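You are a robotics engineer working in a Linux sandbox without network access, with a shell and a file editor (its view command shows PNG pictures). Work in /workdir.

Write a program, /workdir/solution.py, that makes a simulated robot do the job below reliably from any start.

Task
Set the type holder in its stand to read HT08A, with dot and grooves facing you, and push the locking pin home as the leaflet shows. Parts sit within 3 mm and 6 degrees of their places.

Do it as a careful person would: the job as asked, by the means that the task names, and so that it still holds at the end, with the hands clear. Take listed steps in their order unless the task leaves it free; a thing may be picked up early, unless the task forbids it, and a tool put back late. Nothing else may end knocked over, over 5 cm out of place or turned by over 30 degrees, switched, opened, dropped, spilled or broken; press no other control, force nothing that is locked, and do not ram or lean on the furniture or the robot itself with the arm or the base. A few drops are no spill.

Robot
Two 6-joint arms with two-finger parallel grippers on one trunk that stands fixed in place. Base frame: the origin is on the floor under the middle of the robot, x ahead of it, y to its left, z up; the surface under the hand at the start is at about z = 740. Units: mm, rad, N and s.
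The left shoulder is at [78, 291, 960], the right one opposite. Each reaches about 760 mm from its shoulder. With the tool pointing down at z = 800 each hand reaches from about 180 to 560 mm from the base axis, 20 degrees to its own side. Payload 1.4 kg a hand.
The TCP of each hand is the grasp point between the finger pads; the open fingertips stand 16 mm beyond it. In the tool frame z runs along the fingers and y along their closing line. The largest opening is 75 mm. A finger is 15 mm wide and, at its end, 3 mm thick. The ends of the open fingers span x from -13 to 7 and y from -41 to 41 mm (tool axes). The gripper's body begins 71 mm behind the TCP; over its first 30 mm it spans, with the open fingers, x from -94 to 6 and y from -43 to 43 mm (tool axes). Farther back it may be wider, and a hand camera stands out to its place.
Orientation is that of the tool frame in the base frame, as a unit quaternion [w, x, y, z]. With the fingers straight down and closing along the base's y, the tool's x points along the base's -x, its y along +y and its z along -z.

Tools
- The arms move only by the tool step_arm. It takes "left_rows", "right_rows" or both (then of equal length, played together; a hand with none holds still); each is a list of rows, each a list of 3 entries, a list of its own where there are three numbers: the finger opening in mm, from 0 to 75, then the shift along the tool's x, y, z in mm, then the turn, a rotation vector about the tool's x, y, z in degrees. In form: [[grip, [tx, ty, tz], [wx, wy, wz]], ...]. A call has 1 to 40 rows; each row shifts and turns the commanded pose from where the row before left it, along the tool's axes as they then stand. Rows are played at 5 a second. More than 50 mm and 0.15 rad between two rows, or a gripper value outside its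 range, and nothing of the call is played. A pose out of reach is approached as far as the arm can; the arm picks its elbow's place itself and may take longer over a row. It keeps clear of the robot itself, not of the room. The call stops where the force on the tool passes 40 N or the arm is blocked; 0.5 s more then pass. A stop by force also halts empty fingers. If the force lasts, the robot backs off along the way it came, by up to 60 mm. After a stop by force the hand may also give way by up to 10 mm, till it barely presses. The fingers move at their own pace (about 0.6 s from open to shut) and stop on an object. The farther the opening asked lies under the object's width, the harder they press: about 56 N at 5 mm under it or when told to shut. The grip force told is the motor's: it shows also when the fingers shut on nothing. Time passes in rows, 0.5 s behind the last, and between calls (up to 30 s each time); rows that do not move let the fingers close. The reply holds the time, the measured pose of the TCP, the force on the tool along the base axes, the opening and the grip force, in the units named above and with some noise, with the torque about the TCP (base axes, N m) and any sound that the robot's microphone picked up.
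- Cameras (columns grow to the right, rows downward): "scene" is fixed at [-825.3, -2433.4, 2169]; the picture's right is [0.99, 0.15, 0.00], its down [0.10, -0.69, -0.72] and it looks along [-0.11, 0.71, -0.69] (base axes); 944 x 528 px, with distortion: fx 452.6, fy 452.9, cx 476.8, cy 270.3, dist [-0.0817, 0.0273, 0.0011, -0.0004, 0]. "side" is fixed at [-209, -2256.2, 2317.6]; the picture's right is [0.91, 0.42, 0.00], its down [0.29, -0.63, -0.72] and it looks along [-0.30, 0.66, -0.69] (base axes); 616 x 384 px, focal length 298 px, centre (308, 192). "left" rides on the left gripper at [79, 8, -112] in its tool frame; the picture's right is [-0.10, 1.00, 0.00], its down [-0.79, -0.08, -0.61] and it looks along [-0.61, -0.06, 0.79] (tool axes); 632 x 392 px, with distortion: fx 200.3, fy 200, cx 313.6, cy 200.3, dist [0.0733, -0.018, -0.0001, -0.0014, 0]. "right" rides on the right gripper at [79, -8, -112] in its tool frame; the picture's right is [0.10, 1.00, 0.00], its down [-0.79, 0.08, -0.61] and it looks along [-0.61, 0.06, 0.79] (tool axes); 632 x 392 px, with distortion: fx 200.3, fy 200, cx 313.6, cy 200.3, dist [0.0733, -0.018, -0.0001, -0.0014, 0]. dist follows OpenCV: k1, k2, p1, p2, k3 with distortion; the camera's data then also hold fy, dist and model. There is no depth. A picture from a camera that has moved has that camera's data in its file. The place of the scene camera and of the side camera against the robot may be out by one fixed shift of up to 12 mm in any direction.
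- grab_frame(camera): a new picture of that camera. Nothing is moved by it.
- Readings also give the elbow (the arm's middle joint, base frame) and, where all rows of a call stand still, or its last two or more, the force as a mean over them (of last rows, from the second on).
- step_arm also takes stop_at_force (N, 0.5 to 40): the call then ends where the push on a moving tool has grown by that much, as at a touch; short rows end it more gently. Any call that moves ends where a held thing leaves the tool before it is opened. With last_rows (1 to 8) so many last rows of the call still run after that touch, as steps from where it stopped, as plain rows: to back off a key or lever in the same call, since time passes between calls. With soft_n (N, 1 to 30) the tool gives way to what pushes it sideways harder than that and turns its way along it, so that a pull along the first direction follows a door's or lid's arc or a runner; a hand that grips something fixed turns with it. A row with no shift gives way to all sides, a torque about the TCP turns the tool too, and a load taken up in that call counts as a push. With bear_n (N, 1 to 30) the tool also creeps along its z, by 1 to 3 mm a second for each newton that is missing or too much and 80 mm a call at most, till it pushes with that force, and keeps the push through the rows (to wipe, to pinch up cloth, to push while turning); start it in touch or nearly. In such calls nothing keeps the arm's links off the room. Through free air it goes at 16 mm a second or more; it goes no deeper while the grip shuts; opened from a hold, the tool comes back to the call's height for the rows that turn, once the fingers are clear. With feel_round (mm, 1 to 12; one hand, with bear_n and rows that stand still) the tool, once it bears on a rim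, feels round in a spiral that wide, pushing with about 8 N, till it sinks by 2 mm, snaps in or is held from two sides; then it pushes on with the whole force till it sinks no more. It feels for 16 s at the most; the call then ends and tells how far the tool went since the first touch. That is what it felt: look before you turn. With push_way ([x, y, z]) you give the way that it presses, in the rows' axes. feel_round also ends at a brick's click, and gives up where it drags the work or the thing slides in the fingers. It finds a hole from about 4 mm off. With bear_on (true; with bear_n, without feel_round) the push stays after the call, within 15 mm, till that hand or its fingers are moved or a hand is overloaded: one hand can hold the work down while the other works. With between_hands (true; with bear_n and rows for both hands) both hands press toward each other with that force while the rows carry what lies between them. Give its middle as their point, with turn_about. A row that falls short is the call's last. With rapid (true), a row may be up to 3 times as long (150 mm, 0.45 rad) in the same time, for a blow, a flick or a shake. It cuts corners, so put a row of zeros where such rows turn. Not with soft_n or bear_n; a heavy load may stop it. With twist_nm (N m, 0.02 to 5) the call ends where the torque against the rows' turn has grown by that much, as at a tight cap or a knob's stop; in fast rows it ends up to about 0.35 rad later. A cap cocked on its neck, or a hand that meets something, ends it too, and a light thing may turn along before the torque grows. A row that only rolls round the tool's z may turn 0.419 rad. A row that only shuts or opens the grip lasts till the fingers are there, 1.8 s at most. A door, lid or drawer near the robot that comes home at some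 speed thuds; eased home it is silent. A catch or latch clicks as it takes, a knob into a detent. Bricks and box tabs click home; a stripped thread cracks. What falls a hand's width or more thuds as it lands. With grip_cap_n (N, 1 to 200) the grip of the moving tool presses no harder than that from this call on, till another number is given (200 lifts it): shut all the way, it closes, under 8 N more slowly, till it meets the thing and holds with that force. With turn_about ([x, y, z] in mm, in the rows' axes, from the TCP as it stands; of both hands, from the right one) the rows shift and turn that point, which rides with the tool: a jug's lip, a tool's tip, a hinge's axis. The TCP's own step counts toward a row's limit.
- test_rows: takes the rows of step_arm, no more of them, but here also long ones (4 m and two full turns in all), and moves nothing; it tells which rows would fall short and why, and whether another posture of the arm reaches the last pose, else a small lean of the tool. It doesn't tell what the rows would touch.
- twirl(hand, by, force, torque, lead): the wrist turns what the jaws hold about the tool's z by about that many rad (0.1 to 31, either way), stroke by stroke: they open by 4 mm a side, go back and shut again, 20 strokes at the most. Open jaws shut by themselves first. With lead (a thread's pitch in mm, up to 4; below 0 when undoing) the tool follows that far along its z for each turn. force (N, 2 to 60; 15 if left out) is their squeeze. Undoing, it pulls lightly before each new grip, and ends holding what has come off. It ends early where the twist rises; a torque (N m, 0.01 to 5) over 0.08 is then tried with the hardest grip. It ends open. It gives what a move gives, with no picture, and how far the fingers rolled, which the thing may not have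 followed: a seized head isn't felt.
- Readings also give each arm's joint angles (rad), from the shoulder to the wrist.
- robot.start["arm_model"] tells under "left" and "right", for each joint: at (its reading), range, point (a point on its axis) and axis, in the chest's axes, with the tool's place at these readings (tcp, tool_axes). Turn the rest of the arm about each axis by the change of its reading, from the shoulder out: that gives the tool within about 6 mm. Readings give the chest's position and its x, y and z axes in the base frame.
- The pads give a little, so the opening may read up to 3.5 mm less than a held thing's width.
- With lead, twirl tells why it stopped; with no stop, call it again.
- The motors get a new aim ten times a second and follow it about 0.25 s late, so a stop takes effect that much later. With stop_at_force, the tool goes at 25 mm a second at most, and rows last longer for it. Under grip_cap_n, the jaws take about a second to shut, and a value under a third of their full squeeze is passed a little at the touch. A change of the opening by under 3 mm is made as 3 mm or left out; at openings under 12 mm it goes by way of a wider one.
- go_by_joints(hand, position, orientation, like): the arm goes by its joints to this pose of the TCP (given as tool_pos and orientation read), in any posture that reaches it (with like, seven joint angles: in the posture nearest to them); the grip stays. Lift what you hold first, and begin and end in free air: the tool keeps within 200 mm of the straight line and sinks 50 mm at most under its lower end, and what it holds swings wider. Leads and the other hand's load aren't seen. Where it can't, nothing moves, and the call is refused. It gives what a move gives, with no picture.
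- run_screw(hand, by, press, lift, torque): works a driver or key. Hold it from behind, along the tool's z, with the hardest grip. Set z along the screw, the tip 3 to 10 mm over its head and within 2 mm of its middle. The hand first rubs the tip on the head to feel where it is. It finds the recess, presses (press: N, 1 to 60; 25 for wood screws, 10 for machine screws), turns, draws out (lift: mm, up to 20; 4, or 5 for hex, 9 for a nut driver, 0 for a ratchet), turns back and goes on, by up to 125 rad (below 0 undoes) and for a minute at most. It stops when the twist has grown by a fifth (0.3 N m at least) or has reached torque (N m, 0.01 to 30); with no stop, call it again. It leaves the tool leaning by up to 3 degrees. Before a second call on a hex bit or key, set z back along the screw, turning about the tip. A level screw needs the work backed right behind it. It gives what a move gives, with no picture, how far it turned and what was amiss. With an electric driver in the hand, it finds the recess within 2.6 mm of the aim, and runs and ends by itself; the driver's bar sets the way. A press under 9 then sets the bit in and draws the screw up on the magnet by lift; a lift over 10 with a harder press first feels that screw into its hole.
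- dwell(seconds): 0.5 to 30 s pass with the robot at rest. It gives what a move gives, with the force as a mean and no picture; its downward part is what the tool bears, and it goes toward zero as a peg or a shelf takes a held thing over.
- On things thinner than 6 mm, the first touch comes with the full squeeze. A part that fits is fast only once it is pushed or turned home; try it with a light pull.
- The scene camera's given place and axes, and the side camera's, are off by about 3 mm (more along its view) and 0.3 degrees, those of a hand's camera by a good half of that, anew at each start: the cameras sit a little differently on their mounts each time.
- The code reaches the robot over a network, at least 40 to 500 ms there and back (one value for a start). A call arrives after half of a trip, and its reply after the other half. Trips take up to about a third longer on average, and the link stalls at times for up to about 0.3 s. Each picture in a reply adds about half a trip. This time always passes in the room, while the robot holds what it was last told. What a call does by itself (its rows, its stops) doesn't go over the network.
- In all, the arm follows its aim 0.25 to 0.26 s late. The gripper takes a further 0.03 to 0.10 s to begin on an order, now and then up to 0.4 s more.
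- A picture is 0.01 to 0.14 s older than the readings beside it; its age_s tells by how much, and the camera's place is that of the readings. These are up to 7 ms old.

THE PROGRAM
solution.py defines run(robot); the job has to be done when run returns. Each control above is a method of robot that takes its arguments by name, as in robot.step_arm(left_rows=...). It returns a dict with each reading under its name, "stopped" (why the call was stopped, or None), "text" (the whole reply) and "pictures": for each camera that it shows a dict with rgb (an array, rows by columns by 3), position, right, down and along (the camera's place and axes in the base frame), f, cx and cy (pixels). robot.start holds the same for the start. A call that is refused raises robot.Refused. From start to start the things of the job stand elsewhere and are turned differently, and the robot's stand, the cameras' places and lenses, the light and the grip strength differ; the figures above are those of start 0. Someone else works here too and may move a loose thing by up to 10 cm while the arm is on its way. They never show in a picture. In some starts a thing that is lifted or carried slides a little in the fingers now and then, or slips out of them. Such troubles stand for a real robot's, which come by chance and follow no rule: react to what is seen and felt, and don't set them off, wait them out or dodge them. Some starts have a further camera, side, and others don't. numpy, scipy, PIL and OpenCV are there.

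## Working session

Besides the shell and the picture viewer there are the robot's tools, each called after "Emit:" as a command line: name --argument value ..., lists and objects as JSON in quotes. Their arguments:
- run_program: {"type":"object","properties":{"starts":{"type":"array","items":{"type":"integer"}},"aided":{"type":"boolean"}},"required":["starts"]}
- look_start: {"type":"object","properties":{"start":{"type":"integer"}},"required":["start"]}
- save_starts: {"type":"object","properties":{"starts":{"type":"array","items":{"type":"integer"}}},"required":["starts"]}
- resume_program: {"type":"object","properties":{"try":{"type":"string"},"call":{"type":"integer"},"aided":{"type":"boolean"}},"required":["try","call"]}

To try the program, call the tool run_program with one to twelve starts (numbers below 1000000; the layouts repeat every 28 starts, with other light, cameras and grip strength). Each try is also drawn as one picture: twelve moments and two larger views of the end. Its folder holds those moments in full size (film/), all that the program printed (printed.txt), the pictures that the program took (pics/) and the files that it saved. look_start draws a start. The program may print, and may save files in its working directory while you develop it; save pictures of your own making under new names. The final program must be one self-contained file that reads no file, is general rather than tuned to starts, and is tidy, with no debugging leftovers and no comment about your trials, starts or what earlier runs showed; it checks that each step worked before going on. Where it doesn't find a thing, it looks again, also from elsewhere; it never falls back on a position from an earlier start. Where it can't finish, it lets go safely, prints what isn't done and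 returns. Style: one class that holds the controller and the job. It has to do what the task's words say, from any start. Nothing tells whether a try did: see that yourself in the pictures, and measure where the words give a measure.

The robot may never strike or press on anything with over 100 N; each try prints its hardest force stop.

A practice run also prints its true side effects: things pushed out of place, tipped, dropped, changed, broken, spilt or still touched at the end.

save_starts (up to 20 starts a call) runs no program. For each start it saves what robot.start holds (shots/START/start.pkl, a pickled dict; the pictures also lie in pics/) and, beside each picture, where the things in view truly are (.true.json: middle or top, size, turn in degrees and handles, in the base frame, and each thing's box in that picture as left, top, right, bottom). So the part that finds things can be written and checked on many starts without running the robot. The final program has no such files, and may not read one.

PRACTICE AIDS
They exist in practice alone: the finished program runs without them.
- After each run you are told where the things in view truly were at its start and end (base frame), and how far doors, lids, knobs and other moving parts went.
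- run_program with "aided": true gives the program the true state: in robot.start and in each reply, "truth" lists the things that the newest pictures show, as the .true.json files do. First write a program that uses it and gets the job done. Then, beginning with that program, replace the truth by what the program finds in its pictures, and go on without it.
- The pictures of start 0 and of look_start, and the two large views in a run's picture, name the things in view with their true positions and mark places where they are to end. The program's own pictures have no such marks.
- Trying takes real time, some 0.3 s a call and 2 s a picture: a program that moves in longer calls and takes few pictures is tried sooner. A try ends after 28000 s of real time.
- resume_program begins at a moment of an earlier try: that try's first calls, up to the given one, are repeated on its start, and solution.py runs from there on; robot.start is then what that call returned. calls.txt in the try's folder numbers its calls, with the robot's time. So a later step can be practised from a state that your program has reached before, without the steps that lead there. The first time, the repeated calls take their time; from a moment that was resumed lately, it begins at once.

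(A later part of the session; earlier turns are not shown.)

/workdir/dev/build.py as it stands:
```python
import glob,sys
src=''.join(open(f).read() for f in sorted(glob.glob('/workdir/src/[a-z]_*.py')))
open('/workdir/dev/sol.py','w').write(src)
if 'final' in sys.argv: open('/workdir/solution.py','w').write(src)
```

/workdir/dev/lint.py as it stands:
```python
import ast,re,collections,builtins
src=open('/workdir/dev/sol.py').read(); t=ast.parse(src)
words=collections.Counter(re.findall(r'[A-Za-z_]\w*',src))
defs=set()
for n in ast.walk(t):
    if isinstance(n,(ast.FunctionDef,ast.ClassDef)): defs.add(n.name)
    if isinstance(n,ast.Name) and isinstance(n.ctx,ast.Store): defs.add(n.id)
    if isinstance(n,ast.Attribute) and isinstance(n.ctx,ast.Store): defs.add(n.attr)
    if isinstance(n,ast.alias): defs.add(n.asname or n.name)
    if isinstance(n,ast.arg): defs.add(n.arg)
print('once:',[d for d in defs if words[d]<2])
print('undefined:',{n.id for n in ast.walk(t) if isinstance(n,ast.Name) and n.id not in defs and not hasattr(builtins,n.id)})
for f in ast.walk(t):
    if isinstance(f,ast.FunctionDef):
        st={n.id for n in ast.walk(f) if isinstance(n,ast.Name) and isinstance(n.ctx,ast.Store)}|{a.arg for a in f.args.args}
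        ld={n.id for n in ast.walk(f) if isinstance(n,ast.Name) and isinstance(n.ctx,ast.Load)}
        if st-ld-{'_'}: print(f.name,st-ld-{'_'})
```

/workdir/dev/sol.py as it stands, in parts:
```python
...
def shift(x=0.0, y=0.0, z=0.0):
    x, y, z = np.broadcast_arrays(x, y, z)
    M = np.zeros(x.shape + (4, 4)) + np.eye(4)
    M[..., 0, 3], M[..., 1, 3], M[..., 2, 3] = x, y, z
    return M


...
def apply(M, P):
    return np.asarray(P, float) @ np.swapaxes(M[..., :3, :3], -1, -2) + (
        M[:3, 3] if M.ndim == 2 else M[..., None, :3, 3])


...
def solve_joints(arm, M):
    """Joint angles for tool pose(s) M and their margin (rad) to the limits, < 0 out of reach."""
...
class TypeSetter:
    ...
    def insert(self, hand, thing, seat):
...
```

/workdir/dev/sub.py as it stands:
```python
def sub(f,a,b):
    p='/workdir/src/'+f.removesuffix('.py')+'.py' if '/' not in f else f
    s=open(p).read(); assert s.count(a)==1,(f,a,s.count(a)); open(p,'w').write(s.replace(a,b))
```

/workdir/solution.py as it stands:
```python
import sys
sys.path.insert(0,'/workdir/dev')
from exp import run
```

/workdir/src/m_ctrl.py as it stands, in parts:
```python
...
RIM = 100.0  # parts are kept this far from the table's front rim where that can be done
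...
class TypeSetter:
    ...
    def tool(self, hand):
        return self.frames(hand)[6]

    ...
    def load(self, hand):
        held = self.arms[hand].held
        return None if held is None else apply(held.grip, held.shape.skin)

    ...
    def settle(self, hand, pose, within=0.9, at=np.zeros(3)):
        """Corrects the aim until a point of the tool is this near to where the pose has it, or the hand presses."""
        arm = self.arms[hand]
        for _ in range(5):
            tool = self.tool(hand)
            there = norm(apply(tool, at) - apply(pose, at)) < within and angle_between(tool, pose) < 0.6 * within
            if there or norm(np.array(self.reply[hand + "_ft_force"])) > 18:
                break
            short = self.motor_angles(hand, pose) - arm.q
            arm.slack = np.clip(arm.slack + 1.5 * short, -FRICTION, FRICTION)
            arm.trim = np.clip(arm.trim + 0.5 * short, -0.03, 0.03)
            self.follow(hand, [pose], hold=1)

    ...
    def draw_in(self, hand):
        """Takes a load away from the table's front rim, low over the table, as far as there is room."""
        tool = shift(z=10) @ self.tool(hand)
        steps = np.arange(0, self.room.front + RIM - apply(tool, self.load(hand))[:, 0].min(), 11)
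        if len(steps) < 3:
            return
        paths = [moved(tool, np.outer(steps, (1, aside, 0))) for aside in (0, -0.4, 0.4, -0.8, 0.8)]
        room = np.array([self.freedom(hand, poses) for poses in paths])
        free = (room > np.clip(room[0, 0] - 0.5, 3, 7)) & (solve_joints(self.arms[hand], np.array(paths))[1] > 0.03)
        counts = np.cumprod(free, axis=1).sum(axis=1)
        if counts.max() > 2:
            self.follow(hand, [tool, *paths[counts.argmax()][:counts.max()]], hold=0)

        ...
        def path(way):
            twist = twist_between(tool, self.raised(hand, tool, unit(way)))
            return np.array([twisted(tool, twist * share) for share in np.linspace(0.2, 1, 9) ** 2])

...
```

```bash
cd /workdir && python3 - <<'E'
import sys
sys.path.insert(0,'dev')
from sub import sub
f='src/m_ctrl.py'
sub(f,'''_ft_force"])) > 18:''','''_ft_force"])) > 23:''')
sub(f,'''        tool = shift(z=10) @ self.tool(hand)
        steps = np.arange(0, self.room.front + RIM - apply(tool, self.load(hand))[:, 0].min(), 11)
''','''        arm, tool = self.arms[hand], shift(z=10) @ self.tool(hand)
        steps = np.arange(0, self.room.front + RIM - apply(arm.held.pose, arm.held.shape.centre)[0], 11)
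''')
sub(f,'''(solve_joints(self.arms[hand], np.array(paths))[1] > 0.03)''','''(solve_joints(arm, np.array(paths))[1] > 0.12)''')
E
grep -n "def draw_in" -A14 src/m_ctrl.py; python3 dev/build.py; ./L 189 'PLAY' 127 | cut -c1-330; ./L 146 'PLAY' 127 | cut -c1-330; grep -n "GUARD_BALLS\|^TRUNK" src/*.py
```

```text
342:    def draw_in(self, hand):
343-        """Takes a load away from the table's front rim, low over the table, as far as there is room."""
344-        arm, tool = self.arms[hand], shift(z=10) @ self.tool(hand)
345-        steps = np.arange(0, self.room.front + RIM - apply(arm.held.pose, arm.held.shape.centre)[0], 11)
346-        if len(steps) < 3:
347-            return
348-        paths = [moved(tool, np.outer(steps, (1, aside, 0))) for aside in (0, -0.4, 0.4, -0.8, 0.8)]
349-        room = np.array([self.freedom(hand, poses) for poses in paths])
350-        free = (room > np.clip(room[0, 0] - 0.5, 3, 7)) & (solve_joints(arm, np.array(paths))[1] > 0.12)
351-        counts = np.cumprod(free, axis=1).sum(axis=1)
352-        if counts.max() > 2:
353-            self.follow(hand, [tool, *paths[counts.argmax()][:counts.max()]], hold=0)
354-
355-    def rise(self, hand):
356-        """Goes up clear. A load is also drawn forward: from under the trunk, and if it can be, off the table's rim."""
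runs/127_start189
[387 t942] PLAY [205.38 148.03 783.56] [-163.82   -3.68  116.68] None ["left hand out of reach, approached as far as the arm can: row 6 (row 6: the arm would meet the robot's 
runs/127_start146
[129 t279] PLAY [203.95  -3.91 804.67] [ 179.69    0.74 -141.17] None ["left hand out of reach, approached as far as the arm can: row 3 (row 3: the arm would meet the robot's 
src/c_hand.py:14:TRUNK = np.array([((-110, -490, 799), (150, 490, 860)), ((-110, -40, 860), (-20, 40, 1500)),
src/c_hand.py:17:GUARD_BALLS = np.array([(-41, 0, -83, 82), (-29, 0, -38, 71), (67, 0, -125, 36)], float)
src/m_ctrl.py:145:        guard = np.min(box_distance(apply(read, GUARD_BALLS[:, :3]), TRUNK[:1]) - GUARD_BALLS[:, 3], axis=1)
```

```bash
cd /workdir && awk 'length>120' src/*.py; python3 dev/lint.py; python3 dev/build.py final && cp solution.py dev/final_v3.py && wc solution.py && python3 -c "import ast;ast.parse(open('solution.py').read())" && grep -n "open(\|pickle\|import " solution.py && diff dev/final_v2.py solution.py
```

```text
once: ['run', 'UNSEEN']
undefined: {'trouble', 'mishap'}
  2598  16444 132889 solution.py
2:from contextlib import contextmanager, suppress
3:from functools import lru_cache
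4:from itertools import combinations, product
6:import cv2
7:import numpy as np
8:from scipy import ndimage, sparse
9:from scipy.linalg import hadamard
10:from scipy.spatial import ConvexHull, cKDTree
11:from scipy.spatial.transform import Rotation
479c479
<     """Centres and radii of balls that cover an arm from the shoulder to the wrist."""
---
>     """Centres and radii of balls that cover an arm from the shoulder to the wrist and its jutting motor."""
483c483,484
<     return np.concatenate(beads + [p[..., 4:5, :]], axis=-2), np.r_[[50.0] * 6, 62, 60, 55, 50, 45, 42, 45]
---
>     wrist = apply(frames[..., 4, :, :], [(0, 0, 0), (-60, 0, 0)])
>     return np.concatenate(beads + [wrist], axis=-2), np.r_[[50.0] * 6, 62, 60, 55, 50, 45, 42, 45, 40]
1471c1472
< SURVEY = {"left": [(260, 290, 900, -10, 0, -30), (360, 320, 900, -80, -5, -15), (520, 290, 890, -100, -15, 10),
---
> SURVEY = {"left": [(260, 260, 900, -10, 0, -30), (360, 295, 900, -80, -5, -15), (520, 290, 890, -100, -15, 10),
1473c1474
<                    (230, 70, 930, 0, 15, 20), (510, 30, 900, 70, -25, -25), (470, 340, 890, 80, 20, 10),
---
>                    (230, 70, 930, 0, 15, 20), (510, 30, 900, 70, -25, -25), (470, 320, 890, 80, 20, 10),
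1495c1496
<         self.misses, self.failures, self.shifted, self.rested, self.surveys = [], [], [], [], []
---
>         self.misses, self.failures, self.shifted, self.taken, self.rested, self.surveys = [], [], [], [], [], []
1631,1632c1632,1633
<     def route(self, hand, goal):
<         """Stops on a free way to the goal, or None."""
---
>     def route(self, hand, goal, margin):
>         """Stops on a way to the goal that keeps a margin free (less near its ends), or None."""
1635c1636
<         least = np.minimum(self.freedom(hand, ends) - 1.5, 15)
---
>         least = np.minimum(self.freedom(hand, ends) - 1.5, margin)
1643c1644
<                 need = np.minimum((least + 0.15 * gone).min(axis=1), 15)
---
>                 need = np.minimum((least + 0.15 * gone).min(axis=1), margin)
1726c1727
<         """Corrects the aim until a point of the tool is this near to where the pose has it."""
---
>         """Corrects the aim until a point of the tool is this near to where the pose has it, or the hand presses."""
1730c1731,1732
<             if norm(apply(tool, at) - apply(pose, at)) < within and angle_between(tool, pose) < 0.6 * within:
---
>             there = norm(apply(tool, at) - apply(pose, at)) < within and angle_between(tool, pose) < 0.6 * within
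>             if there or norm(np.array(self.reply[hand + "_ft_force"])) > 23:
1750c1752
<     def travel(self, hand, goal):
---
>     def travel(self, hand, goal, margin=15):
1752c1754
<         way = self.route(hand, goal) if self.arm_gap(hand, [goal])[0] > 0 else None
---
>         way = self.route(hand, goal, margin) if self.arm_gap(hand, [goal])[0] > 0 else None
1782c1784,1785
<         if norm(self.tool(hand)[:3, 3] - place[:3, 3]) > 30 and not self.travel(hand, place):
---
>         away = norm(self.tool(hand)[:3, 3] - place[:3, 3]) > 30
>         if away and not self.travel(hand, place) and not self.travel(hand, place, 10):
1790a1794,1806
>     def draw_in(self, hand):
>         """Takes a load away from the table's front rim, low over the table, as far as there is room."""
>         arm, tool = self.arms[hand], shift(z=10) @ self.tool(hand)
>         steps = np.arange(0, self.room.front + RIM - apply(arm.held.pose, arm.held.shape.centre)[0], 11)
>         if len(steps) < 3:
>             return
>         paths = [moved(tool, np.outer(steps, (1, aside, 0))) for aside in (0, -0.4, 0.4, -0.8, 0.8)]
>         room = np.array([self.freedom(hand, poses) for poses in paths])
>         free = (room > np.clip(room[0, 0] - 0.5, 3, 7)) & (solve_joints(arm, np.array(paths))[1] > 0.12)
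>         counts = np.cumprod(free, axis=1).sum(axis=1)
>         if counts.max() > 2:
>             self.follow(hand, [tool, *paths[counts.argmax()][:counts.max()]], hold=0)
> 
1872,1875c1888,1892
<                 pose = leaning(*place) @ rz(turn)
<                 q, margin = solve_joints(self.arms[hand], pose)
<                 if margin > 0.03 and self.travel(hand, pose):
<                     self.follow(hand, [tool_pose(self.arms[hand], q + NUDGES[k % 8])], hold=1)
---
>                 poses = shift(y=(0, -25, -50)) @ leaning(*place) @ rz(turn)  # farther and farther from the wall
>                 q, margins = solve_joints(self.arms[hand], poses)
>                 free = (margins > 0.03) & (self.clearance(hand, poses) > 5)
>                 if free.any() and self.travel(hand, poses[free.argmax()]):
>                     self.follow(hand, [tool_pose(self.arms[hand], q[free.argmax()] + NUDGES[k % 8])], hold=1)
2082c2099,2101
<         grasps, weak, bearer = thing.shape.grasps, thing.shape.costs, self.holding(thing)
---
>         grasps, bearer = thing.shape.grasps, self.holding(thing)
>         repeats = sum(alike(grasps, grasp) for name, grasp in self.taken if name == thing.name)
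>         weak = thing.shape.costs + repeats ** 2  # a grasp that has to be made again and again isn't working
2146c2165,2170
<         if self.touch_down(hand, tool, way, spaced(0, thing.shape.sink, 1.8)[1:], 1.6):
---
>         landed = self.touch_down(hand, tool, way, spaced(0, thing.shape.sink, 1.8)[1:], 1.6)
>         if landed and thing.shape is PIN:  # a leaning hand lands on one fingertip, and gets lower when nearly shut
>             self.relax(hand)
>             self.set_grip(hand, span(PIN, step.grasp) + 7)
>             landed = self.touch_down(hand, tool, way, [PIN.sink], 1.6)
>         if landed:
2148a2173
>         self.taken.append((thing.name, step.grasp))
2441a2467
>                 self.draw_in(step.hand)
```

Emit:
run_program --starts '[111,112,113,114]'

```text
start 111: the program ran to its end; ended at 1693 s after 861 calls; force stops 0; side effects: none; picture: runs/128_start111/film.png
truly, at the start (base frame, mm): type holder middle [349.0, 40.0, 773.0], turned -112.0 degrees; figure eight type middle [633.0, 109.0, 761.0], turned -109.0 degrees; letter a type middle [525.0, 182.0, 761.0], turned 95.0 degrees; letter h type middle [344.0, -57.0, 761.0], turned -154.0 degrees; figure zero type middle [402.0, -46.0, 761.0], turned 108.0 degrees; letter t type middle [413.0, -126.0, 761.0], turned 26.0 degrees; locking pin middle [494.0, -160.0, 745.0], turned 26.0 degrees; letter v type middle [417.0, 169.0, 767.0], turned -90.0 degrees; letter m type middle [463.0, 123.0, 767.0], turned -90.0 degrees; letter x type middle [417.0, 77.0, 767.0], turned -90.0 degrees; type block middle [440.0, 100.0, 748.0], turned -90.0 degrees; large collet middle [415.0, -395.0, 760.0], turned -90.0 degrees; knurled nut middle [420.0, -475.0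, 752.0], turned -90.0 degrees; small collet middle [415.0, -330.0, 760.0], turned -90.0 degrees; holder block middle [600.0, 200.0, 759.0], turned -90.0 degrees; medium collet middle [415.0, -265.0, 760.0], turned -90.0 degrees
truly, at the end (base frame, mm): type holder middle [570.0, 51.0, 784.0], turned -90.0 degrees; figure eight type middle [570.0, 33.0, 818.0], turned -90.0 degrees; letter a type middle [570.0, 16.0, 818.0], turned -88.0 degrees; letter h type middle [570.0, 85.0, 818.0], turned -90.0 degrees; figure zero type middle [570.0, 51.0, 818.0], turned -91.0 degrees; letter t type middle [570.0, 67.0, 818.0], turned -90.0 degrees; locking pin middle [563.0, 39.0, 805.0], turned -90.0 degrees; large collet middle [415.0, -395.0, 760.0], turned -90.0 degrees; small collet middle [415.0, -330.0, 760.0], turned -90.0 degrees; medium collet middle [415.0, -265.0, 760.0], turned -90.0 degrees; knurled nut middle [420.0, -475.0, 752.0], turned -90.0 degrees; chuck body middle [505.0, -268.0, 779.0], turned -90.0 degrees; letter v type middle [417.0, 169.0, 767.0], turned -90.0 degrees; chuck body middle [575.0, -268.0, 779.0], turned -90.0 degrees; chuck block middle [575.0, -268.0, 755.0], turned -90.0 degrees; letter m type middle [463.0, 123.0, 767.0], turned -90.0 degrees
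the type 0 is not where it was
the left arm stopped short: stopped in row 5 (left hand): the held thing left the tool; the commanded pose is now the measured one
the type 0 is not in the grip
the type A is not where it was
the left arm stopped short: stopped in row 15 (left hand): the held thing left the tool; the commanded pose is now the measured one
the type A is not in the grip
the left arm stopped short: stopped in row 9 (left hand): the held thing left the tool; the commanded pose is now the measured one
the type A is not in the grip
the right arm stopped short: stopped in row 10 (right hand): the held thing left the tool; the commanded pose is now the measured one
the pin is not in the grip
the right arm stopped short: stopped in row 7 (right hand): the held thing left the tool; the commanded pose is now the measured one
the pin is not in the grip
The holder reads HT08A and is locked.

start 112: the program ran to its end; ended at 805 s after 412 calls; force stops 0; side effects: none; picture: runs/128_start112/film.png
truly, at the start (base frame, mm): type holder middle [586.0, -46.0, 773.0], turned 29.0 degrees; figure eight type middle [448.0, -76.0, 761.0], turned -37.0 degrees; letter a type middle [449.0, 29.0, 761.0], turned -125.0 degrees; letter h type middle [608.0, 45.0, 761.0], turned -44.0 degrees; figure zero type middle [478.0, 304.0, 761.0], turned -77.0 degrees; letter t type middle [473.0, 182.0, 761.0], turned 168.0 degrees; locking pin middle [393.0, -143.0, 745.0], turned -24.0 degrees; pin rest middle [369.0, -63.0, 752.0], turned -59.0 degrees; medium collet middle [365.0, -265.0, 760.0], turned -90.0 degrees; letter v type middle [367.0, 169.0, 767.0], turned -90.0 degrees; letter x type middle [367.0, 77.0, 767.0], turned -90.0 degrees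; chuck body middle [455.0, -268.0, 779.0], turned -90.0 degrees; letter m type middle [413.0, 123.0, 767.0], turned -90.0 degrees; type block middle [390.0, 100.0, 748.0], turned -90.0 degrees; small collet middle [365.0, -330.0, 760.0], turned -90.0 degrees; chuck body middle [525.0, -268.0, 779.0], turned -90.0 degrees
truly, at the end (base frame, mm): type holder middle [520.0, 51.0, 784.0], turned -90.0 degrees; figure eight type middle [520.0, 34.0, 818.0], turned -90.0 degrees; letter a type middle [520.0, 17.0, 818.0], turned -90.0 degrees; letter h type middle [520.0, 84.0, 818.0], turned -90.0 degrees; figure zero type middle [520.0, 51.0, 818.0], turned -90.0 degrees; letter t type middle [519.0, 67.0, 818.0], turned -90.0 degrees; locking pin middle [512.0, 40.0, 805.0], turned -90.0 degrees; large collet middle [365.0, -395.0, 760.0], turned -90.0 degrees; small collet middle [365.0, -330.0, 760.0], turned -90.0 degrees; medium collet middle [365.0, -265.0, 760.0], turned -90.0 degrees; knurled nut middle [370.0, -475.0, 752.0], turned -90.0 degrees; chuck body middle [455.0, -268.0, 779.0], turned -90.0 degrees; letter v type middle [367.0, 169.0, 767.0], turned -90.0 degrees; chuck body middle [525.0, -268.0, 779.0], turned -90.0 degrees; chuck block middle [525.0, -268.0, 755.0], turned -90.0 degrees; letter m type middle [413.0, 123.0, 767.0], turned -90.0 degrees
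The holder reads HT08A and is locked.

start 113: the program ran to its end; ended at 857 s after 428 calls; force stops 0; side effects: none; picture: runs/128_start113/film.png
truly, at the start (base frame, mm): type holder middle [499.0, -6.0, 781.0], turned -123.0 degrees; figure eight type middle [428.0, -54.0, 761.0], turned -32.0 degrees; letter a type middle [475.0, 285.0, 761.0], turned -26.0 degrees; letter h type middle [523.0, 308.0, 761.0], turned 107.0 degrees; figure zero type middle [302.0, -23.0, 761.0], turned 29.0 degrees; letter t type middle [363.0, -197.0, 761.0], turned -42.0 degrees; locking pin middle [446.0, -173.0, 745.0], turned 122.0 degrees; pin rest middle [350.0, -95.0, 752.0], turned -90.0 degrees; letter v type middle [317.0, 169.0, 767.0], turned -90.0 degrees; letter x type middle [317.0, 77.0, 767.0], turned -90.0 degrees; letter m type middle [363.0, 123.0, 767.0], turned -90.0 degrees; type block middle [340.0, 100.0, 748.0], turned -90.0 degrees; medium collet middle [315.0, -265.0, 760.0], turned -90.0 degrees; chuck body middle [405.0, -268.0, 779.0], turned -90.0 degrees; holder block middle [500.0, 200.0, 759.0], turned -90.0 degrees; small collet middle [315.0, -330.0, 760.0], turned -90.0 degrees
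truly, at the end (base frame, mm): type holder middle [470.0, 51.0, 784.0], turned -90.0 degrees; figure eight type middle [470.0, 34.0, 818.0], turned -91.0 degrees; letter a type middle [469.0, 17.0, 818.0], turned -92.0 degrees; letter h type middle [470.0, 85.0, 818.0], turned -91.0 degrees; figure zero type middle [470.0, 50.0, 818.0], turned -90.0 degrees; letter t type middle [470.0, 68.0, 818.0], turned -90.0 degrees; locking pin middle [462.0, 39.0, 805.0], turned -90.0 degrees; large collet middle [315.0, -395.0, 760.0], turned -90.0 degrees; small collet middle [315.0, -330.0, 760.0], turned -90.0 degrees; medium collet middle [315.0, -265.0, 760.0], turned -90.0 degrees; knurled nut middle [320.0, -475.0, 752.0], turned -90.0 degrees; chuck body middle [405.0, -268.0, 779.0], turned -90.0 degrees; letter v type middle [317.0, 169.0, 767.0], turned -90.0 degrees; chuck body middle [475.0, -268.0, 779.0], turned -90.0 degrees; chuck block middle [475.0, -268.0, 755.0], turned -90.0 degrees; letter m type middle [363.0, 123.0, 767.0], turned -90.0 degrees
the right arm stopped short: stopped in row 16 (right hand): the held thing left the tool; the commanded pose is now the measured one
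the pin is not in the grip
The holder reads HT08A and is locked.

start 114: the program ran to its end; ended at 749 s after 387 calls; force stops 0; side effects: none; picture: runs/128_start114/film.png
truly, at the start (base frame, mm): type holder middle [479.0, 191.0, 773.0], turned 12.0 degrees; figure eight type middle [427.0, 322.0, 761.0], turned 86.0 degrees; letter a type middle [579.0, 93.0, 761.0], turned -157.0 degrees; letter h type middle [412.0, -34.0, 761.0], turned -109.0 degrees; figure zero type middle [345.0, 25.0, 761.0], turned -19.0 degrees; letter t type middle [476.0, 355.0, 761.0], turned -162.0 degrees; locking pin middle [542.0, -121.0, 745.0], turned 169.0 degrees; letter v type middle [317.0, 219.0, 767.0], turned -90.0 degrees; letter m type middle [363.0, 173.0, 767.0], turned -90.0 degrees; letter x type middle [317.0, 127.0, 767.0], turned -90.0 degrees; type block middle [340.0, 150.0, 748.0], turned -90.0 degrees; medium collet middle [315.0, -215.0, 760.0], turned -90.0 degrees; chuck body middle [405.0, -218.0, 779.0], turned -90.0 degrees; pin rest middle [462.0, -90.0, 752.0], turned -88.0 degrees; holder block middle [500.0, 250.0, 759.0], turned -90.0 degrees; chuck body middle [475.0, -218.0, 779.0], turned -90.0 degrees
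truly, at the end (base frame, mm): type holder middle [470.0, 100.0, 784.0], turned -90.0 degrees; figure eight type middle [470.0, 84.0, 818.0], turned -90.0 degrees; letter a type middle [470.0, 67.0, 818.0], turned -90.0 degrees; letter h type middle [470.0, 135.0, 818.0], turned -90.0 degrees; figure zero type middle [470.0, 101.0, 818.0], turned -91.0 degrees; letter t type middle [470.0, 118.0, 818.0], turned -90.0 degrees; locking pin middle [463.0, 89.0, 805.0], turned -90.0 degrees; large collet middle [315.0, -345.0, 760.0], turned -90.0 degrees; knurled nut middle [320.0, -425.0, 752.0], turned -90.0 degrees; small collet middle [315.0, -280.0, 760.0], turned -90.0 degrees; letter v type middle [317.0, 219.0, 767.0], turned -90.0 degrees; medium collet middle [315.0, -215.0, 760.0], turned -90.0 degrees; chuck body middle [405.0, -218.0, 779.0], turned -90.0 degrees; letter m type middle [363.0, 173.0, 767.0], turned -90.0 degrees; letter x type middle [317.0, 127.0, 767.0], turned -90.0 degrees; type block middle [340.0, 150.0, 748.0], turned -90.0 degrees
The holder reads HT08A and is locked.
```

Emit:
run_program --starts '[115,116,117,119]'

```text
start 115: the program ran to its end; ended at 998 s after 455 calls; force stops 0; side effects: none; picture: runs/129_start115/film.png
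truly, at the start (base frame, mm): type holder middle [529.0, -64.0, 753.0], turned -164.0 degrees; figure eight type middle [425.0, 176.0, 761.0], turned -149.0 degrees; letter a type middle [237.0, 75.0, 761.0], turned -122.0 degrees; letter h type middle [467.0, -162.0, 761.0], turned -128.0 degrees; figure zero type middle [311.0, -3.0, 761.0], turned -44.0 degrees; letter t type middle [411.0, 254.0, 761.0], turned -173.0 degrees; locking pin middle [413.0, -54.0, 745.0], turned 121.0 degrees; letter v type middle [317.0, 169.0, 767.0], turned -90.0 degrees; letter m type middle [363.0, 123.0, 767.0], turned -90.0 degrees; letter x type middle [317.0, 77.0, 767.0], turned -90.0 degrees; type block middle [340.0, 100.0, 748.0], turned -90.0 degrees; pin rest middle [350.0, -95.0, 752.0], turned -90.0 degrees; medium collet middle [315.0, -265.0, 760.0], turned -90.0 degrees; chuck body middle [405.0, -268.0, 779.0], turned -90.0 degrees; small collet middle [315.0, -330.0, 760.0], turned -90.0 degrees; chuck body middle [475.0, -268.0, 779.0], turned -90.0 degrees
truly, at the end (base frame, mm): type holder middle [470.0, 51.0, 784.0], turned -90.0 degrees; figure eight type middle [470.0, 34.0, 818.0], turned -91.0 degrees; letter a type middle [470.0, 17.0, 818.0], turned -90.0 degrees; letter h type middle [470.0, 85.0, 818.0], turned -91.0 degrees; figure zero type middle [470.0, 50.0, 818.0], turned -90.0 degrees; letter t type middle [470.0, 68.0, 818.0], turned -92.0 degrees; locking pin middle [463.0, 40.0, 805.0], turned -90.0 degrees; large collet middle [315.0, -395.0, 760.0], turned -90.0 degrees; small collet middle [315.0, -330.0, 760.0], turned -90.0 degrees; medium collet middle [315.0, -265.0, 760.0], turned -90.0 degrees; chuck body middle [405.0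, -268.0, 779.0], turned -90.0 degrees; knurled nut middle [320.0, -475.0, 752.0], turned -90.0 degrees; chuck body middle [475.0, -268.0, 779.0], turned -90.0 degrees; letter v type middle [317.0, 169.0, 767.0], turned -90.0 degrees; chuck block middle [475.0, -268.0, 755.0], turned -90.0 degrees; letter m type middle [363.0, 123.0, 767.0], turned -90.0 degrees
The holder reads HT08A and is locked.

start 116: the program ran to its end; ended at 1197 s after 545 calls; force stops 0; side effects: none; picture: runs/129_start116/film.png
truly, at the start (base frame, mm): type holder middle [495.0, 139.0, 769.0], turned -1.0 degrees; figure eight type middle [408.0, 163.0, 761.0], turned -159.0 degrees; letter a type middle [367.0, 309.0, 761.0], turned 154.0 degrees; letter h type middle [402.0, 39.0, 761.0], turned 37.0 degrees; figure zero type middle [248.0, -55.0, 761.0], turned 136.0 degrees; letter t type middle [303.0, 220.0, 761.0], turned -42.0 degrees; locking pin middle [483.0, -65.0, 745.0], turned -171.0 degrees; pin rest middle [350.0, -95.0, 752.0], turned -90.0 degrees; letter x type middle [317.0, 77.0, 767.0], turned -90.0 degrees; letter v type middle [317.0, 169.0, 767.0], turned -90.0 degrees; letter m type middle [363.0, 123.0, 767.0], turned -90.0 degrees; medium collet middle [315.0, -265.0, 760.0], turned -90.0 degrees; type block middle [340.0, 100.0, 748.0], turned -90.0 degrees; chuck body middle [405.0, -268.0, 779.0], turned -90.0 degrees; holder block middle [500.0, 201.0, 759.0], turned -91.0 degrees; small collet middle [315.0, -330.0, 760.0], turned -90.0 degrees
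truly, at the end (base frame, mm): type holder middle [470.0, 51.0, 784.0], turned -90.0 degrees; figure eight type middle [470.0, 34.0, 818.0], turned -90.0 degrees; letter a type middle [470.0, 17.0, 818.0], turned -90.0 degrees; letter h type middle [470.0, 85.0, 818.0], turned -90.0 degrees; figure zero type middle [470.0, 50.0, 818.0], turned -90.0 degrees; letter t type middle [470.0, 67.0, 818.0], turned -90.0 degrees; locking pin middle [463.0, 39.0, 805.0], turned -89.0 degrees; large collet middle [315.0, -395.0, 760.0], turned -90.0 degrees; small collet middle [315.0, -330.0, 760.0], turned -90.0 degrees; medium collet middle [315.0, -265.0, 760.0], turned -90.0 degrees; chuck body middle [405.0, -268.0, 779.0], turned -90.0 degrees; knurled nut middle [320.0, -475.0, 752.0], turned -90.0 degrees; letter v type middle [316.0, 169.0, 767.0], turned -91.0 degrees; chuck body middle [475.0, -268.0, 779.0], turned -90.0 degrees; chuck block middle [475.0, -268.0, 755.0], turned -90.0 degrees; letter m type middle [362.0, 123.0, 767.0], turned -91.0 degrees
the left arm stopped short: stopped in row 2 (left hand): the held thing left the tool; the commanded pose is now the measured one
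the type 0 is not in the grip
the left arm stopped short: stopped in row 11 (left hand): the held thing left the tool; the commanded pose is now the measured one
the type 0 is not in the grip
The holder reads HT08A and is locked.

start 117: the program ran to its end; ended at 923 s after 452 calls; force stops 0; side effects: none; picture: runs/129_start117/film.png
truly, at the start (base frame, mm): type holder middle [496.0, 148.0, 781.0], turned 147.0 degrees; figure eight type middle [266.0, -8.0, 761.0], turned 128.0 degrees; letter a type middle [433.0, 235.0, 761.0], turned 125.0 degrees; letter h type middle [502.0, -73.0, 761.0], turned -180.0 degrees; figure zero type middle [332.0, -164.0, 761.0], turned 109.0 degrees; letter t type middle [464.0, -3.0, 761.0], turned 90.0 degrees; locking pin middle [416.0, -113.0, 745.0], turned 46.0 degrees; knurled nut middle [320.0, -425.0, 752.0], turned -90.0 degrees; large collet middle [315.0, -345.0, 760.0], turned -90.0 degrees; letter v type middle [317.0, 219.0, 767.0], turned -90.0 degrees; small collet middle [315.0, -280.0, 760.0], turned -90.0 degrees; letter x type middle [317.0, 127.0, 767.0], turned -90.0 degrees; letter m type middle [363.0, 173.0, 767.0], turned -90.0 degrees; type block middle [340.0, 150.0, 748.0], turned -90.0 degrees; medium collet middle [315.0, -215.0, 760.0], turned -90.0 degrees; chuck body middle [405.0, -218.0, 779.0], turned -90.0 degrees
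truly, at the end (base frame, mm): type holder middle [470.0, 100.0, 784.0], turned -90.0 degrees; figure eight type middle [469.0, 84.0, 818.0], turned -91.0 degrees; letter a type middle [470.0, 67.0, 818.0], turned -90.0 degrees; letter h type middle [470.0, 135.0, 818.0], turned -91.0 degrees; figure zero type middle [470.0, 100.0, 818.0], turned -90.0 degrees; letter t type middle [470.0, 118.0, 818.0], turned -90.0 degrees; locking pin middle [462.0, 89.0, 805.0], turned -90.0 degrees; large collet middle [315.0, -345.0, 760.0], turned -90.0 degrees; knurled nut middle [320.0, -425.0, 752.0], turned -90.0 degrees; small collet middle [315.0, -280.0, 760.0], turned -90.0 degrees; letter v type middle [317.0, 219.0, 767.0], turned -90.0 degrees; chuck body middle [405.0, -218.0, 779.0], turned -90.0 degrees; medium collet middle [315.0, -215.0, 760.0], turned -90.0 degrees; letter m type middle [363.0, 173.0, 767.0], turned -90.0 degrees; chuck body middle [475.0, -218.0, 779.0], turned -90.0 degrees; letter x type middle [317.0, 127.0, 767.0], turned -90.0 degrees
The holder reads HT08A and is locked.

start 119: the program ran to its end; ended at 1121 s after 562 calls; force stops 0; side effects: none; picture: runs/129_start119/film.png
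truly, at the start (base frame, mm): type holder middle [494.0, 80.0, 758.0], turned 48.0 degrees; figure eight type middle [521.0, 254.0, 761.0], turned 82.0 degrees; letter a type middle [508.0, 294.0, 761.0], turned -108.0 degrees; letter h type middle [510.0, 181.0, 747.0], turned 88.0 degrees; figure zero type middle [346.0, 123.0, 761.0], turned 161.0 degrees; letter t type middle [366.0, 315.0, 761.0], turned 8.0 degrees; locking pin middle [372.0, 11.0, 745.0], turned -72.0 degrees; letter v type middle [416.0, 270.0, 767.0], turned -91.0 degrees; letter x type middle [415.0, 178.0, 767.0], turned -94.0 degrees; letter m type middle [462.0, 223.0, 767.0], turned -91.0 degrees; type block middle [438.0, 201.0, 748.0], turned -91.0 degrees; medium collet middle [415.0, -165.0, 760.0], turned -90.0 degrees; pin rest middle [450.0, 5.0, 752.0], turned -90.0 degrees; small collet middle [415.0, -230.0, 760.0], turned -90.0 degrees; chuck body middle [505.0, -168.0, 779.0], turned -90.0 degrees; large collet middle [415.0, -295.0, 760.0], turned -90.0 degrees
truly, at the end (base frame, mm): type holder middle [570.0, 151.0, 784.0], turned -89.0 degrees; figure eight type middle [570.0, 133.0, 818.0], turned -89.0 degrees; letter a type middle [570.0, 117.0, 818.0], turned -90.0 degrees; letter h type middle [570.0, 185.0, 818.0], turned -90.0 degrees; figure zero type middle [570.0, 151.0, 818.0], turned -89.0 degrees; letter t type middle [569.0, 168.0, 818.0], turned -90.0 degrees; locking pin middle [562.0, 138.0, 805.0], turned -90.0 degrees; knurled nut middle [420.0, -375.0, 752.0], turned -90.0 degrees; large collet middle [415.0, -295.0, 760.0], turned -90.0 degrees; letter v type middle [416.0, 270.0, 767.0], turned -91.0 degrees; small collet middle [415.0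, -230.0, 760.0], turned -90.0 degrees; letter x type middle [415.0, 178.0, 767.0], turned -94.0 degrees; letter m type middle [462.0, 224.0, 767.0], turned -91.0 degrees; type block middle [438.0, 201.0, 748.0], turned -91.0 degrees; medium collet middle [415.0, -165.0, 760.0], turned -90.0 degrees; chuck body middle [505.0, -168.0, 779.0], turned -90.0 degrees
The holder reads HT08A and is locked.
```

Emit:
run_program --starts '[120,121,123,124]'

```text
start 120: the program ran to its end; ended at 1010 s after 514 calls; force stops 0; side effects: none; picture: runs/130_start120/film.png
truly, at the start (base frame, mm): type holder middle [492.0, 332.0, 773.0], turned 169.0 degrees; figure eight type middle [583.0, 167.0, 747.0], turned -179.0 degrees; letter a type middle [485.0, -152.0, 761.0], turned -39.0 degrees; letter h type middle [466.0, -38.0, 761.0], turned -68.0 degrees; figure zero type middle [605.0, 184.0, 761.0], turned -119.0 degrees; letter t type middle [511.0, 162.0, 769.0], turned -125.0 degrees; locking pin middle [395.0, 71.0, 759.0], turned 80.0 degrees; letter v type middle [383.0, 225.0, 767.0], turned -99.0 degrees; letter x type middle [368.0, 135.0, 767.0], turned -99.0 degrees; letter m type middle [421.0, 173.0, 767.0], turned -99.0 degrees; large collet middle [365.0, -345.0, 760.0], turned -90.0 degrees; knurled nut middle [370.0, -425.0, 752.0], turned -90.0 degrees; type block middle [395.0, 154.0, 748.0], turned -99.0 degrees; small collet middle [365.0, -280.0, 760.0], turned -90.0 degrees; medium collet middle [365.0, -215.0, 760.0], turned -90.0 degrees; holder block middle [550.0, 250.0, 759.0], turned -90.0 degrees
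truly, at the end (base frame, mm): type holder middle [520.0, 100.0, 784.0], turned -90.0 degrees; figure eight type middle [520.0, 83.0, 818.0], turned -91.0 degrees; letter a type middle [520.0, 67.0, 818.0], turned -90.0 degrees; letter h type middle [520.0, 134.0, 818.0], turned -91.0 degrees; figure zero type middle [520.0, 100.0, 818.0], turned -90.0 degrees; letter t type middle [520.0, 118.0, 818.0], turned -91.0 degrees; locking pin middle [512.0, 89.0, 805.0], turned -90.0 degrees; large collet middle [365.0, -345.0, 760.0], turned -90.0 degrees; knurled nut middle [370.0, -425.0, 752.0], turned -90.0 degrees; small collet middle [365.0, -280.0, 760.0], turned -90.0 degrees; letter v type middle [383.0, 225.0, 767.0], turned -99.0 degrees; medium collet middle [365.0, -215.0, 760.0], turned -90.0 degrees; chuck body middle [455.0, -218.0, 779.0], turned -90.0 degrees; letter m type middle [421.0, 173.0, 767.0], turned -99.0 degrees; letter x type middle [368.0, 135.0, 767.0], turned -99.0 degrees; type block middle [395.0, 154.0, 748.0], turned -99.0 degrees
the type H didn't go in
The holder reads HT08A and is locked.

start 121: the program ran to its end; ended at 1897 s after 883 calls; force stops 1, the hardest at 40 N; side effects: none; picture: runs/130_start121/film.png
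truly, at the start (base frame, mm): type holder middle [585.0, 56.0, 773.0], turned 51.0 degrees; figure eight type middle [327.0, -11.0, 761.0], turned -52.0 degrees; letter a type middle [470.0, 218.0, 761.0], turned -74.0 degrees; letter h type middle [415.0, -121.0, 761.0], turned -100.0 degrees; figure zero type middle [437.0, 321.0, 761.0], turned -59.0 degrees; letter t type middle [631.0, 192.0, 761.0], turned 34.0 degrees; locking pin middle [366.0, 203.0, 757.0], turned -165.0 degrees; letter v type middle [296.0, 180.0, 767.0], turned -73.0 degrees; large collet middle [365.0, -345.0, 760.0], turned -90.0 degrees; knurled nut middle [370.0, -425.0, 752.0], turned -90.0 degrees; letter m type middle [353.0, 150.0, 767.0], turned -73.0 degrees; small collet middle [365.0, -280.0, 760.0], turned -90.0 degrees; letter x type middle [323.0, 92.0, 767.0], turned -73.0 degrees; type block middle [338.0, 121.0, 748.0], turned -73.0 degrees; medium collet middle [365.0, -215.0, 760.0], turned -90.0 degrees; chuck body middle [455.0, -218.0, 779.0], turned -90.0 degrees
truly, at the end (base frame, mm): type holder middle [520.0, 101.0, 784.0], turned -90.0 degrees; figure eight type middle [520.0, 84.0, 818.0], turned -90.0 degrees; letter a type middle [520.0, 67.0, 818.0], turned -90.0 degrees; letter h type middle [520.0, 135.0, 818.0], turned -90.0 degrees; figure zero type middle [520.0, 101.0, 818.0], turned -90.0 degrees; letter t type middle [520.0, 117.0, 818.0], turned -91.0 degrees; locking pin middle [513.0, 89.0, 805.0], turned -90.0 degrees; large collet middle [365.0, -345.0, 760.0], turned -90.0 degrees; small collet middle [365.0, -280.0, 760.0], turned -90.0 degrees; knurled nut middle [370.0, -425.0, 752.0], turned -90.0 degrees; letter v type middle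 [281.0, 185.0, 767.0], turned -70.0 degrees; medium collet middle [365.0, -215.0, 760.0], turned -90.0 degrees; letter m type middle [340.0, 158.0, 767.0], turned -69.0 degrees; chuck body middle [455.0, -218.0, 779.0], turned -90.0 degrees; type block middle [326.0, 128.0, 748.0], turned -70.0 degrees; letter x type middle [312.0, 98.0, 767.0], turned -70.0 degrees
the left arm stopped short: stopped in row 8 (left hand): the held thing left the tool; the commanded pose is now the measured one
the type T is not in the grip
the left arm stopped short: stopped in row 5 (left hand): the force on the tool passed its limit at 40 N (the readings are from after the stop); the commanded pose is now the measured one
the type T is not in the grip
the left arm stopped short: stopped in row 9 (left hand): the held thing left the tool; the commanded pose is now the measured one
the type T is not in the grip
the left arm stopped short: stopped in row 10 (left hand): the held thing left the tool; the commanded pose is now the measured one
the type 0 is not in the grip
The holder reads HT08A and is locked.

start 123: the program ran to its end; ended at 859 s after 421 calls; force stops 0; side effects: none; picture: runs/130_start123/film.png
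truly, at the start (base frame, mm): type holder middle [246.0, 131.0, 773.0], turned -101.0 degrees; figure eight type middle [392.0, 35.0, 761.0], turned 123.0 degrees; letter a type middle [576.0, 87.0, 761.0], turned 143.0 degrees; letter h type middle [309.0, 288.0, 761.0], turned 126.0 degrees; figure zero type middle [440.0, 230.0, 761.0], turned -141.0 degrees; letter t type middle [549.0, 4.0, 761.0], turned -138.0 degrees; locking pin middle [281.0, -115.0, 745.0], turned -4.0 degrees; letter v type middle [317.0, 219.0, 767.0], turned -90.0 degrees; letter m type middle [363.0, 173.0, 767.0], turned -90.0 degrees; letter x type middle [317.0, 127.0, 767.0], turned -90.0 degrees; type block middle [340.0, 150.0, 748.0], turned -90.0 degrees; pin rest middle [350.0, -45.0, 752.0], turned -90.0 degrees; medium collet middle [315.0, -215.0, 760.0], turned -90.0 degrees; holder block middle [500.0, 250.0, 759.0], turned -90.0 degrees; chuck body middle [405.0, -218.0, 779.0], turned -90.0 degrees; small collet middle [315.0, -280.0, 760.0], turned -90.0 degrees
truly, at the end (base frame, mm): type holder middle [470.0, 101.0, 784.0], turned -90.0 degrees; figure eight type middle [469.0, 84.0, 818.0], turned -91.0 degrees; letter a type middle [469.0, 66.0, 818.0], turned -90.0 degrees; letter h type middle [470.0, 134.0, 818.0], turned -90.0 degrees; figure zero type middle [469.0, 101.0, 818.0], turned -90.0 degrees; letter t type middle [470.0, 117.0, 818.0], turned -90.0 degrees; locking pin middle [463.0, 90.0, 805.0], turned -91.0 degrees; large collet middle [315.0, -345.0, 760.0], turned -90.0 degrees; knurled nut middle [320.0, -425.0, 752.0], turned -90.0 degrees; small collet middle [315.0, -280.0, 760.0], turned -90.0 degrees; letter v type middle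 [317.0, 219.0, 767.0], turned -90.0 degrees; medium collet middle [315.0, -215.0, 760.0], turned -90.0 degrees; chuck body middle [405.0, -218.0, 779.0], turned -90.0 degrees; letter m type middle [363.0, 173.0, 767.0], turned -90.0 degrees; chuck body middle [475.0, -218.0, 779.0], turned -90.0 degrees; letter x type middle [317.0, 127.0, 767.0], turned -90.0 degrees
the type 8 didn't go in
The holder reads HT08A and is locked.

start 124: the program ran to its end; ended at 892 s after 394 calls; force stops 0; side effects: none; picture: runs/130_start124/film.png
truly, at the start (base frame, mm): type holder middle [476.0, 131.0, 773.0], turned 76.0 degrees; figure eight type middle [573.0, -98.0, 761.0], turned 38.0 degrees; letter a type middle [306.0, 63.0, 761.0], turned -70.0 degrees; letter h type middle [346.0, -47.0, 761.0], turned -171.0 degrees; figure zero type middle [414.0, -13.0, 761.0], turned 162.0 degrees; letter t type middle [494.0, -56.0, 761.0], turned -123.0 degrees; locking pin middle [354.0, -210.0, 745.0], turned -145.0 degrees; letter v type middle [367.0, 169.0, 767.0], turned -90.0 degrees; letter x type middle [367.0, 77.0, 767.0], turned -90.0 degrees; pin rest middle [381.0, -132.0, 752.0], turned -80.0 degrees; letter m type middle [413.0, 123.0, 767.0], turned -90.0 degrees; medium collet middle [365.0, -265.0, 760.0], turned -90.0 degrees; type block middle [390.0, 100.0, 748.0], turned -90.0 degrees; chuck body middle [455.0, -268.0, 779.0], turned -90.0 degrees; small collet middle [365.0, -330.0, 760.0], turned -90.0 degrees; chuck body middle [525.0, -268.0, 779.0], turned -90.0 degrees
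truly, at the end (base frame, mm): type holder middle [520.0, 51.0, 784.0], turned -90.0 degrees; figure eight type middle [520.0, 33.0, 818.0], turned -91.0 degrees; letter a type middle [520.0, 17.0, 818.0], turned -89.0 degrees; letter h type middle [520.0, 84.0, 818.0], turned -91.0 degrees; figure zero type middle [519.0, 51.0, 818.0], turned -90.0 degrees; letter t type middle [520.0, 68.0, 818.0], turned -90.0 degrees; locking pin middle [513.0, 40.0, 805.0], turned -90.0 degrees; large collet middle [365.0, -395.0, 760.0], turned -90.0 degrees; small collet middle [365.0, -330.0, 760.0], turned -90.0 degrees; medium collet middle [365.0, -265.0, 760.0], turned -90.0 degrees; knurled nut middle [370.0, -475.0, 752.0], turned -90.0 degrees; chuck body middle [455.0, -268.0, 779.0], turned -90.0 degrees; letter v type middle [367.0, 169.0, 767.0], turned -90.0 degrees; chuck body middle [525.0, -268.0, 779.0], turned -90.0 degrees; chuck block middle [525.0, -268.0, 755.0], turned -90.0 degrees; letter m type middle [413.0, 123.0, 767.0], turned -90.0 degrees
The holder reads HT08A and is locked.
```

```bash
cd /workdir && python3 dev/endpics.py runs/128_start* runs/129_start* runs/130_start* && python3 -c "
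from PIL import Image; print(Image.open('pics/ends.png').size, Image.open('runs/130_start121/film.png').size)"; wc -l runs/130_start121/calls.txt; grep -v "step_arm$\|grab_frame$\|test_rows$" runs/130_start121/calls.txt | head -20; ls runs/130_start121/film
```

```text
(1200, 2520) (1280, 1000)
883 runs/130_start121/calls.txt
221 437.1 s go_by_joints
279 562.7 s go_by_joints
381 831.5 s go_by_joints
616 1380.3 s go_by_joints
00_0s.png
01_52s.png
02_92s.png
03_190s.png
04_300s.png
05_421s.png
06_660s.png
07_877s.png
08_1092s.png
09_1346s.png
10_1577s.png
11_1897s.png
```

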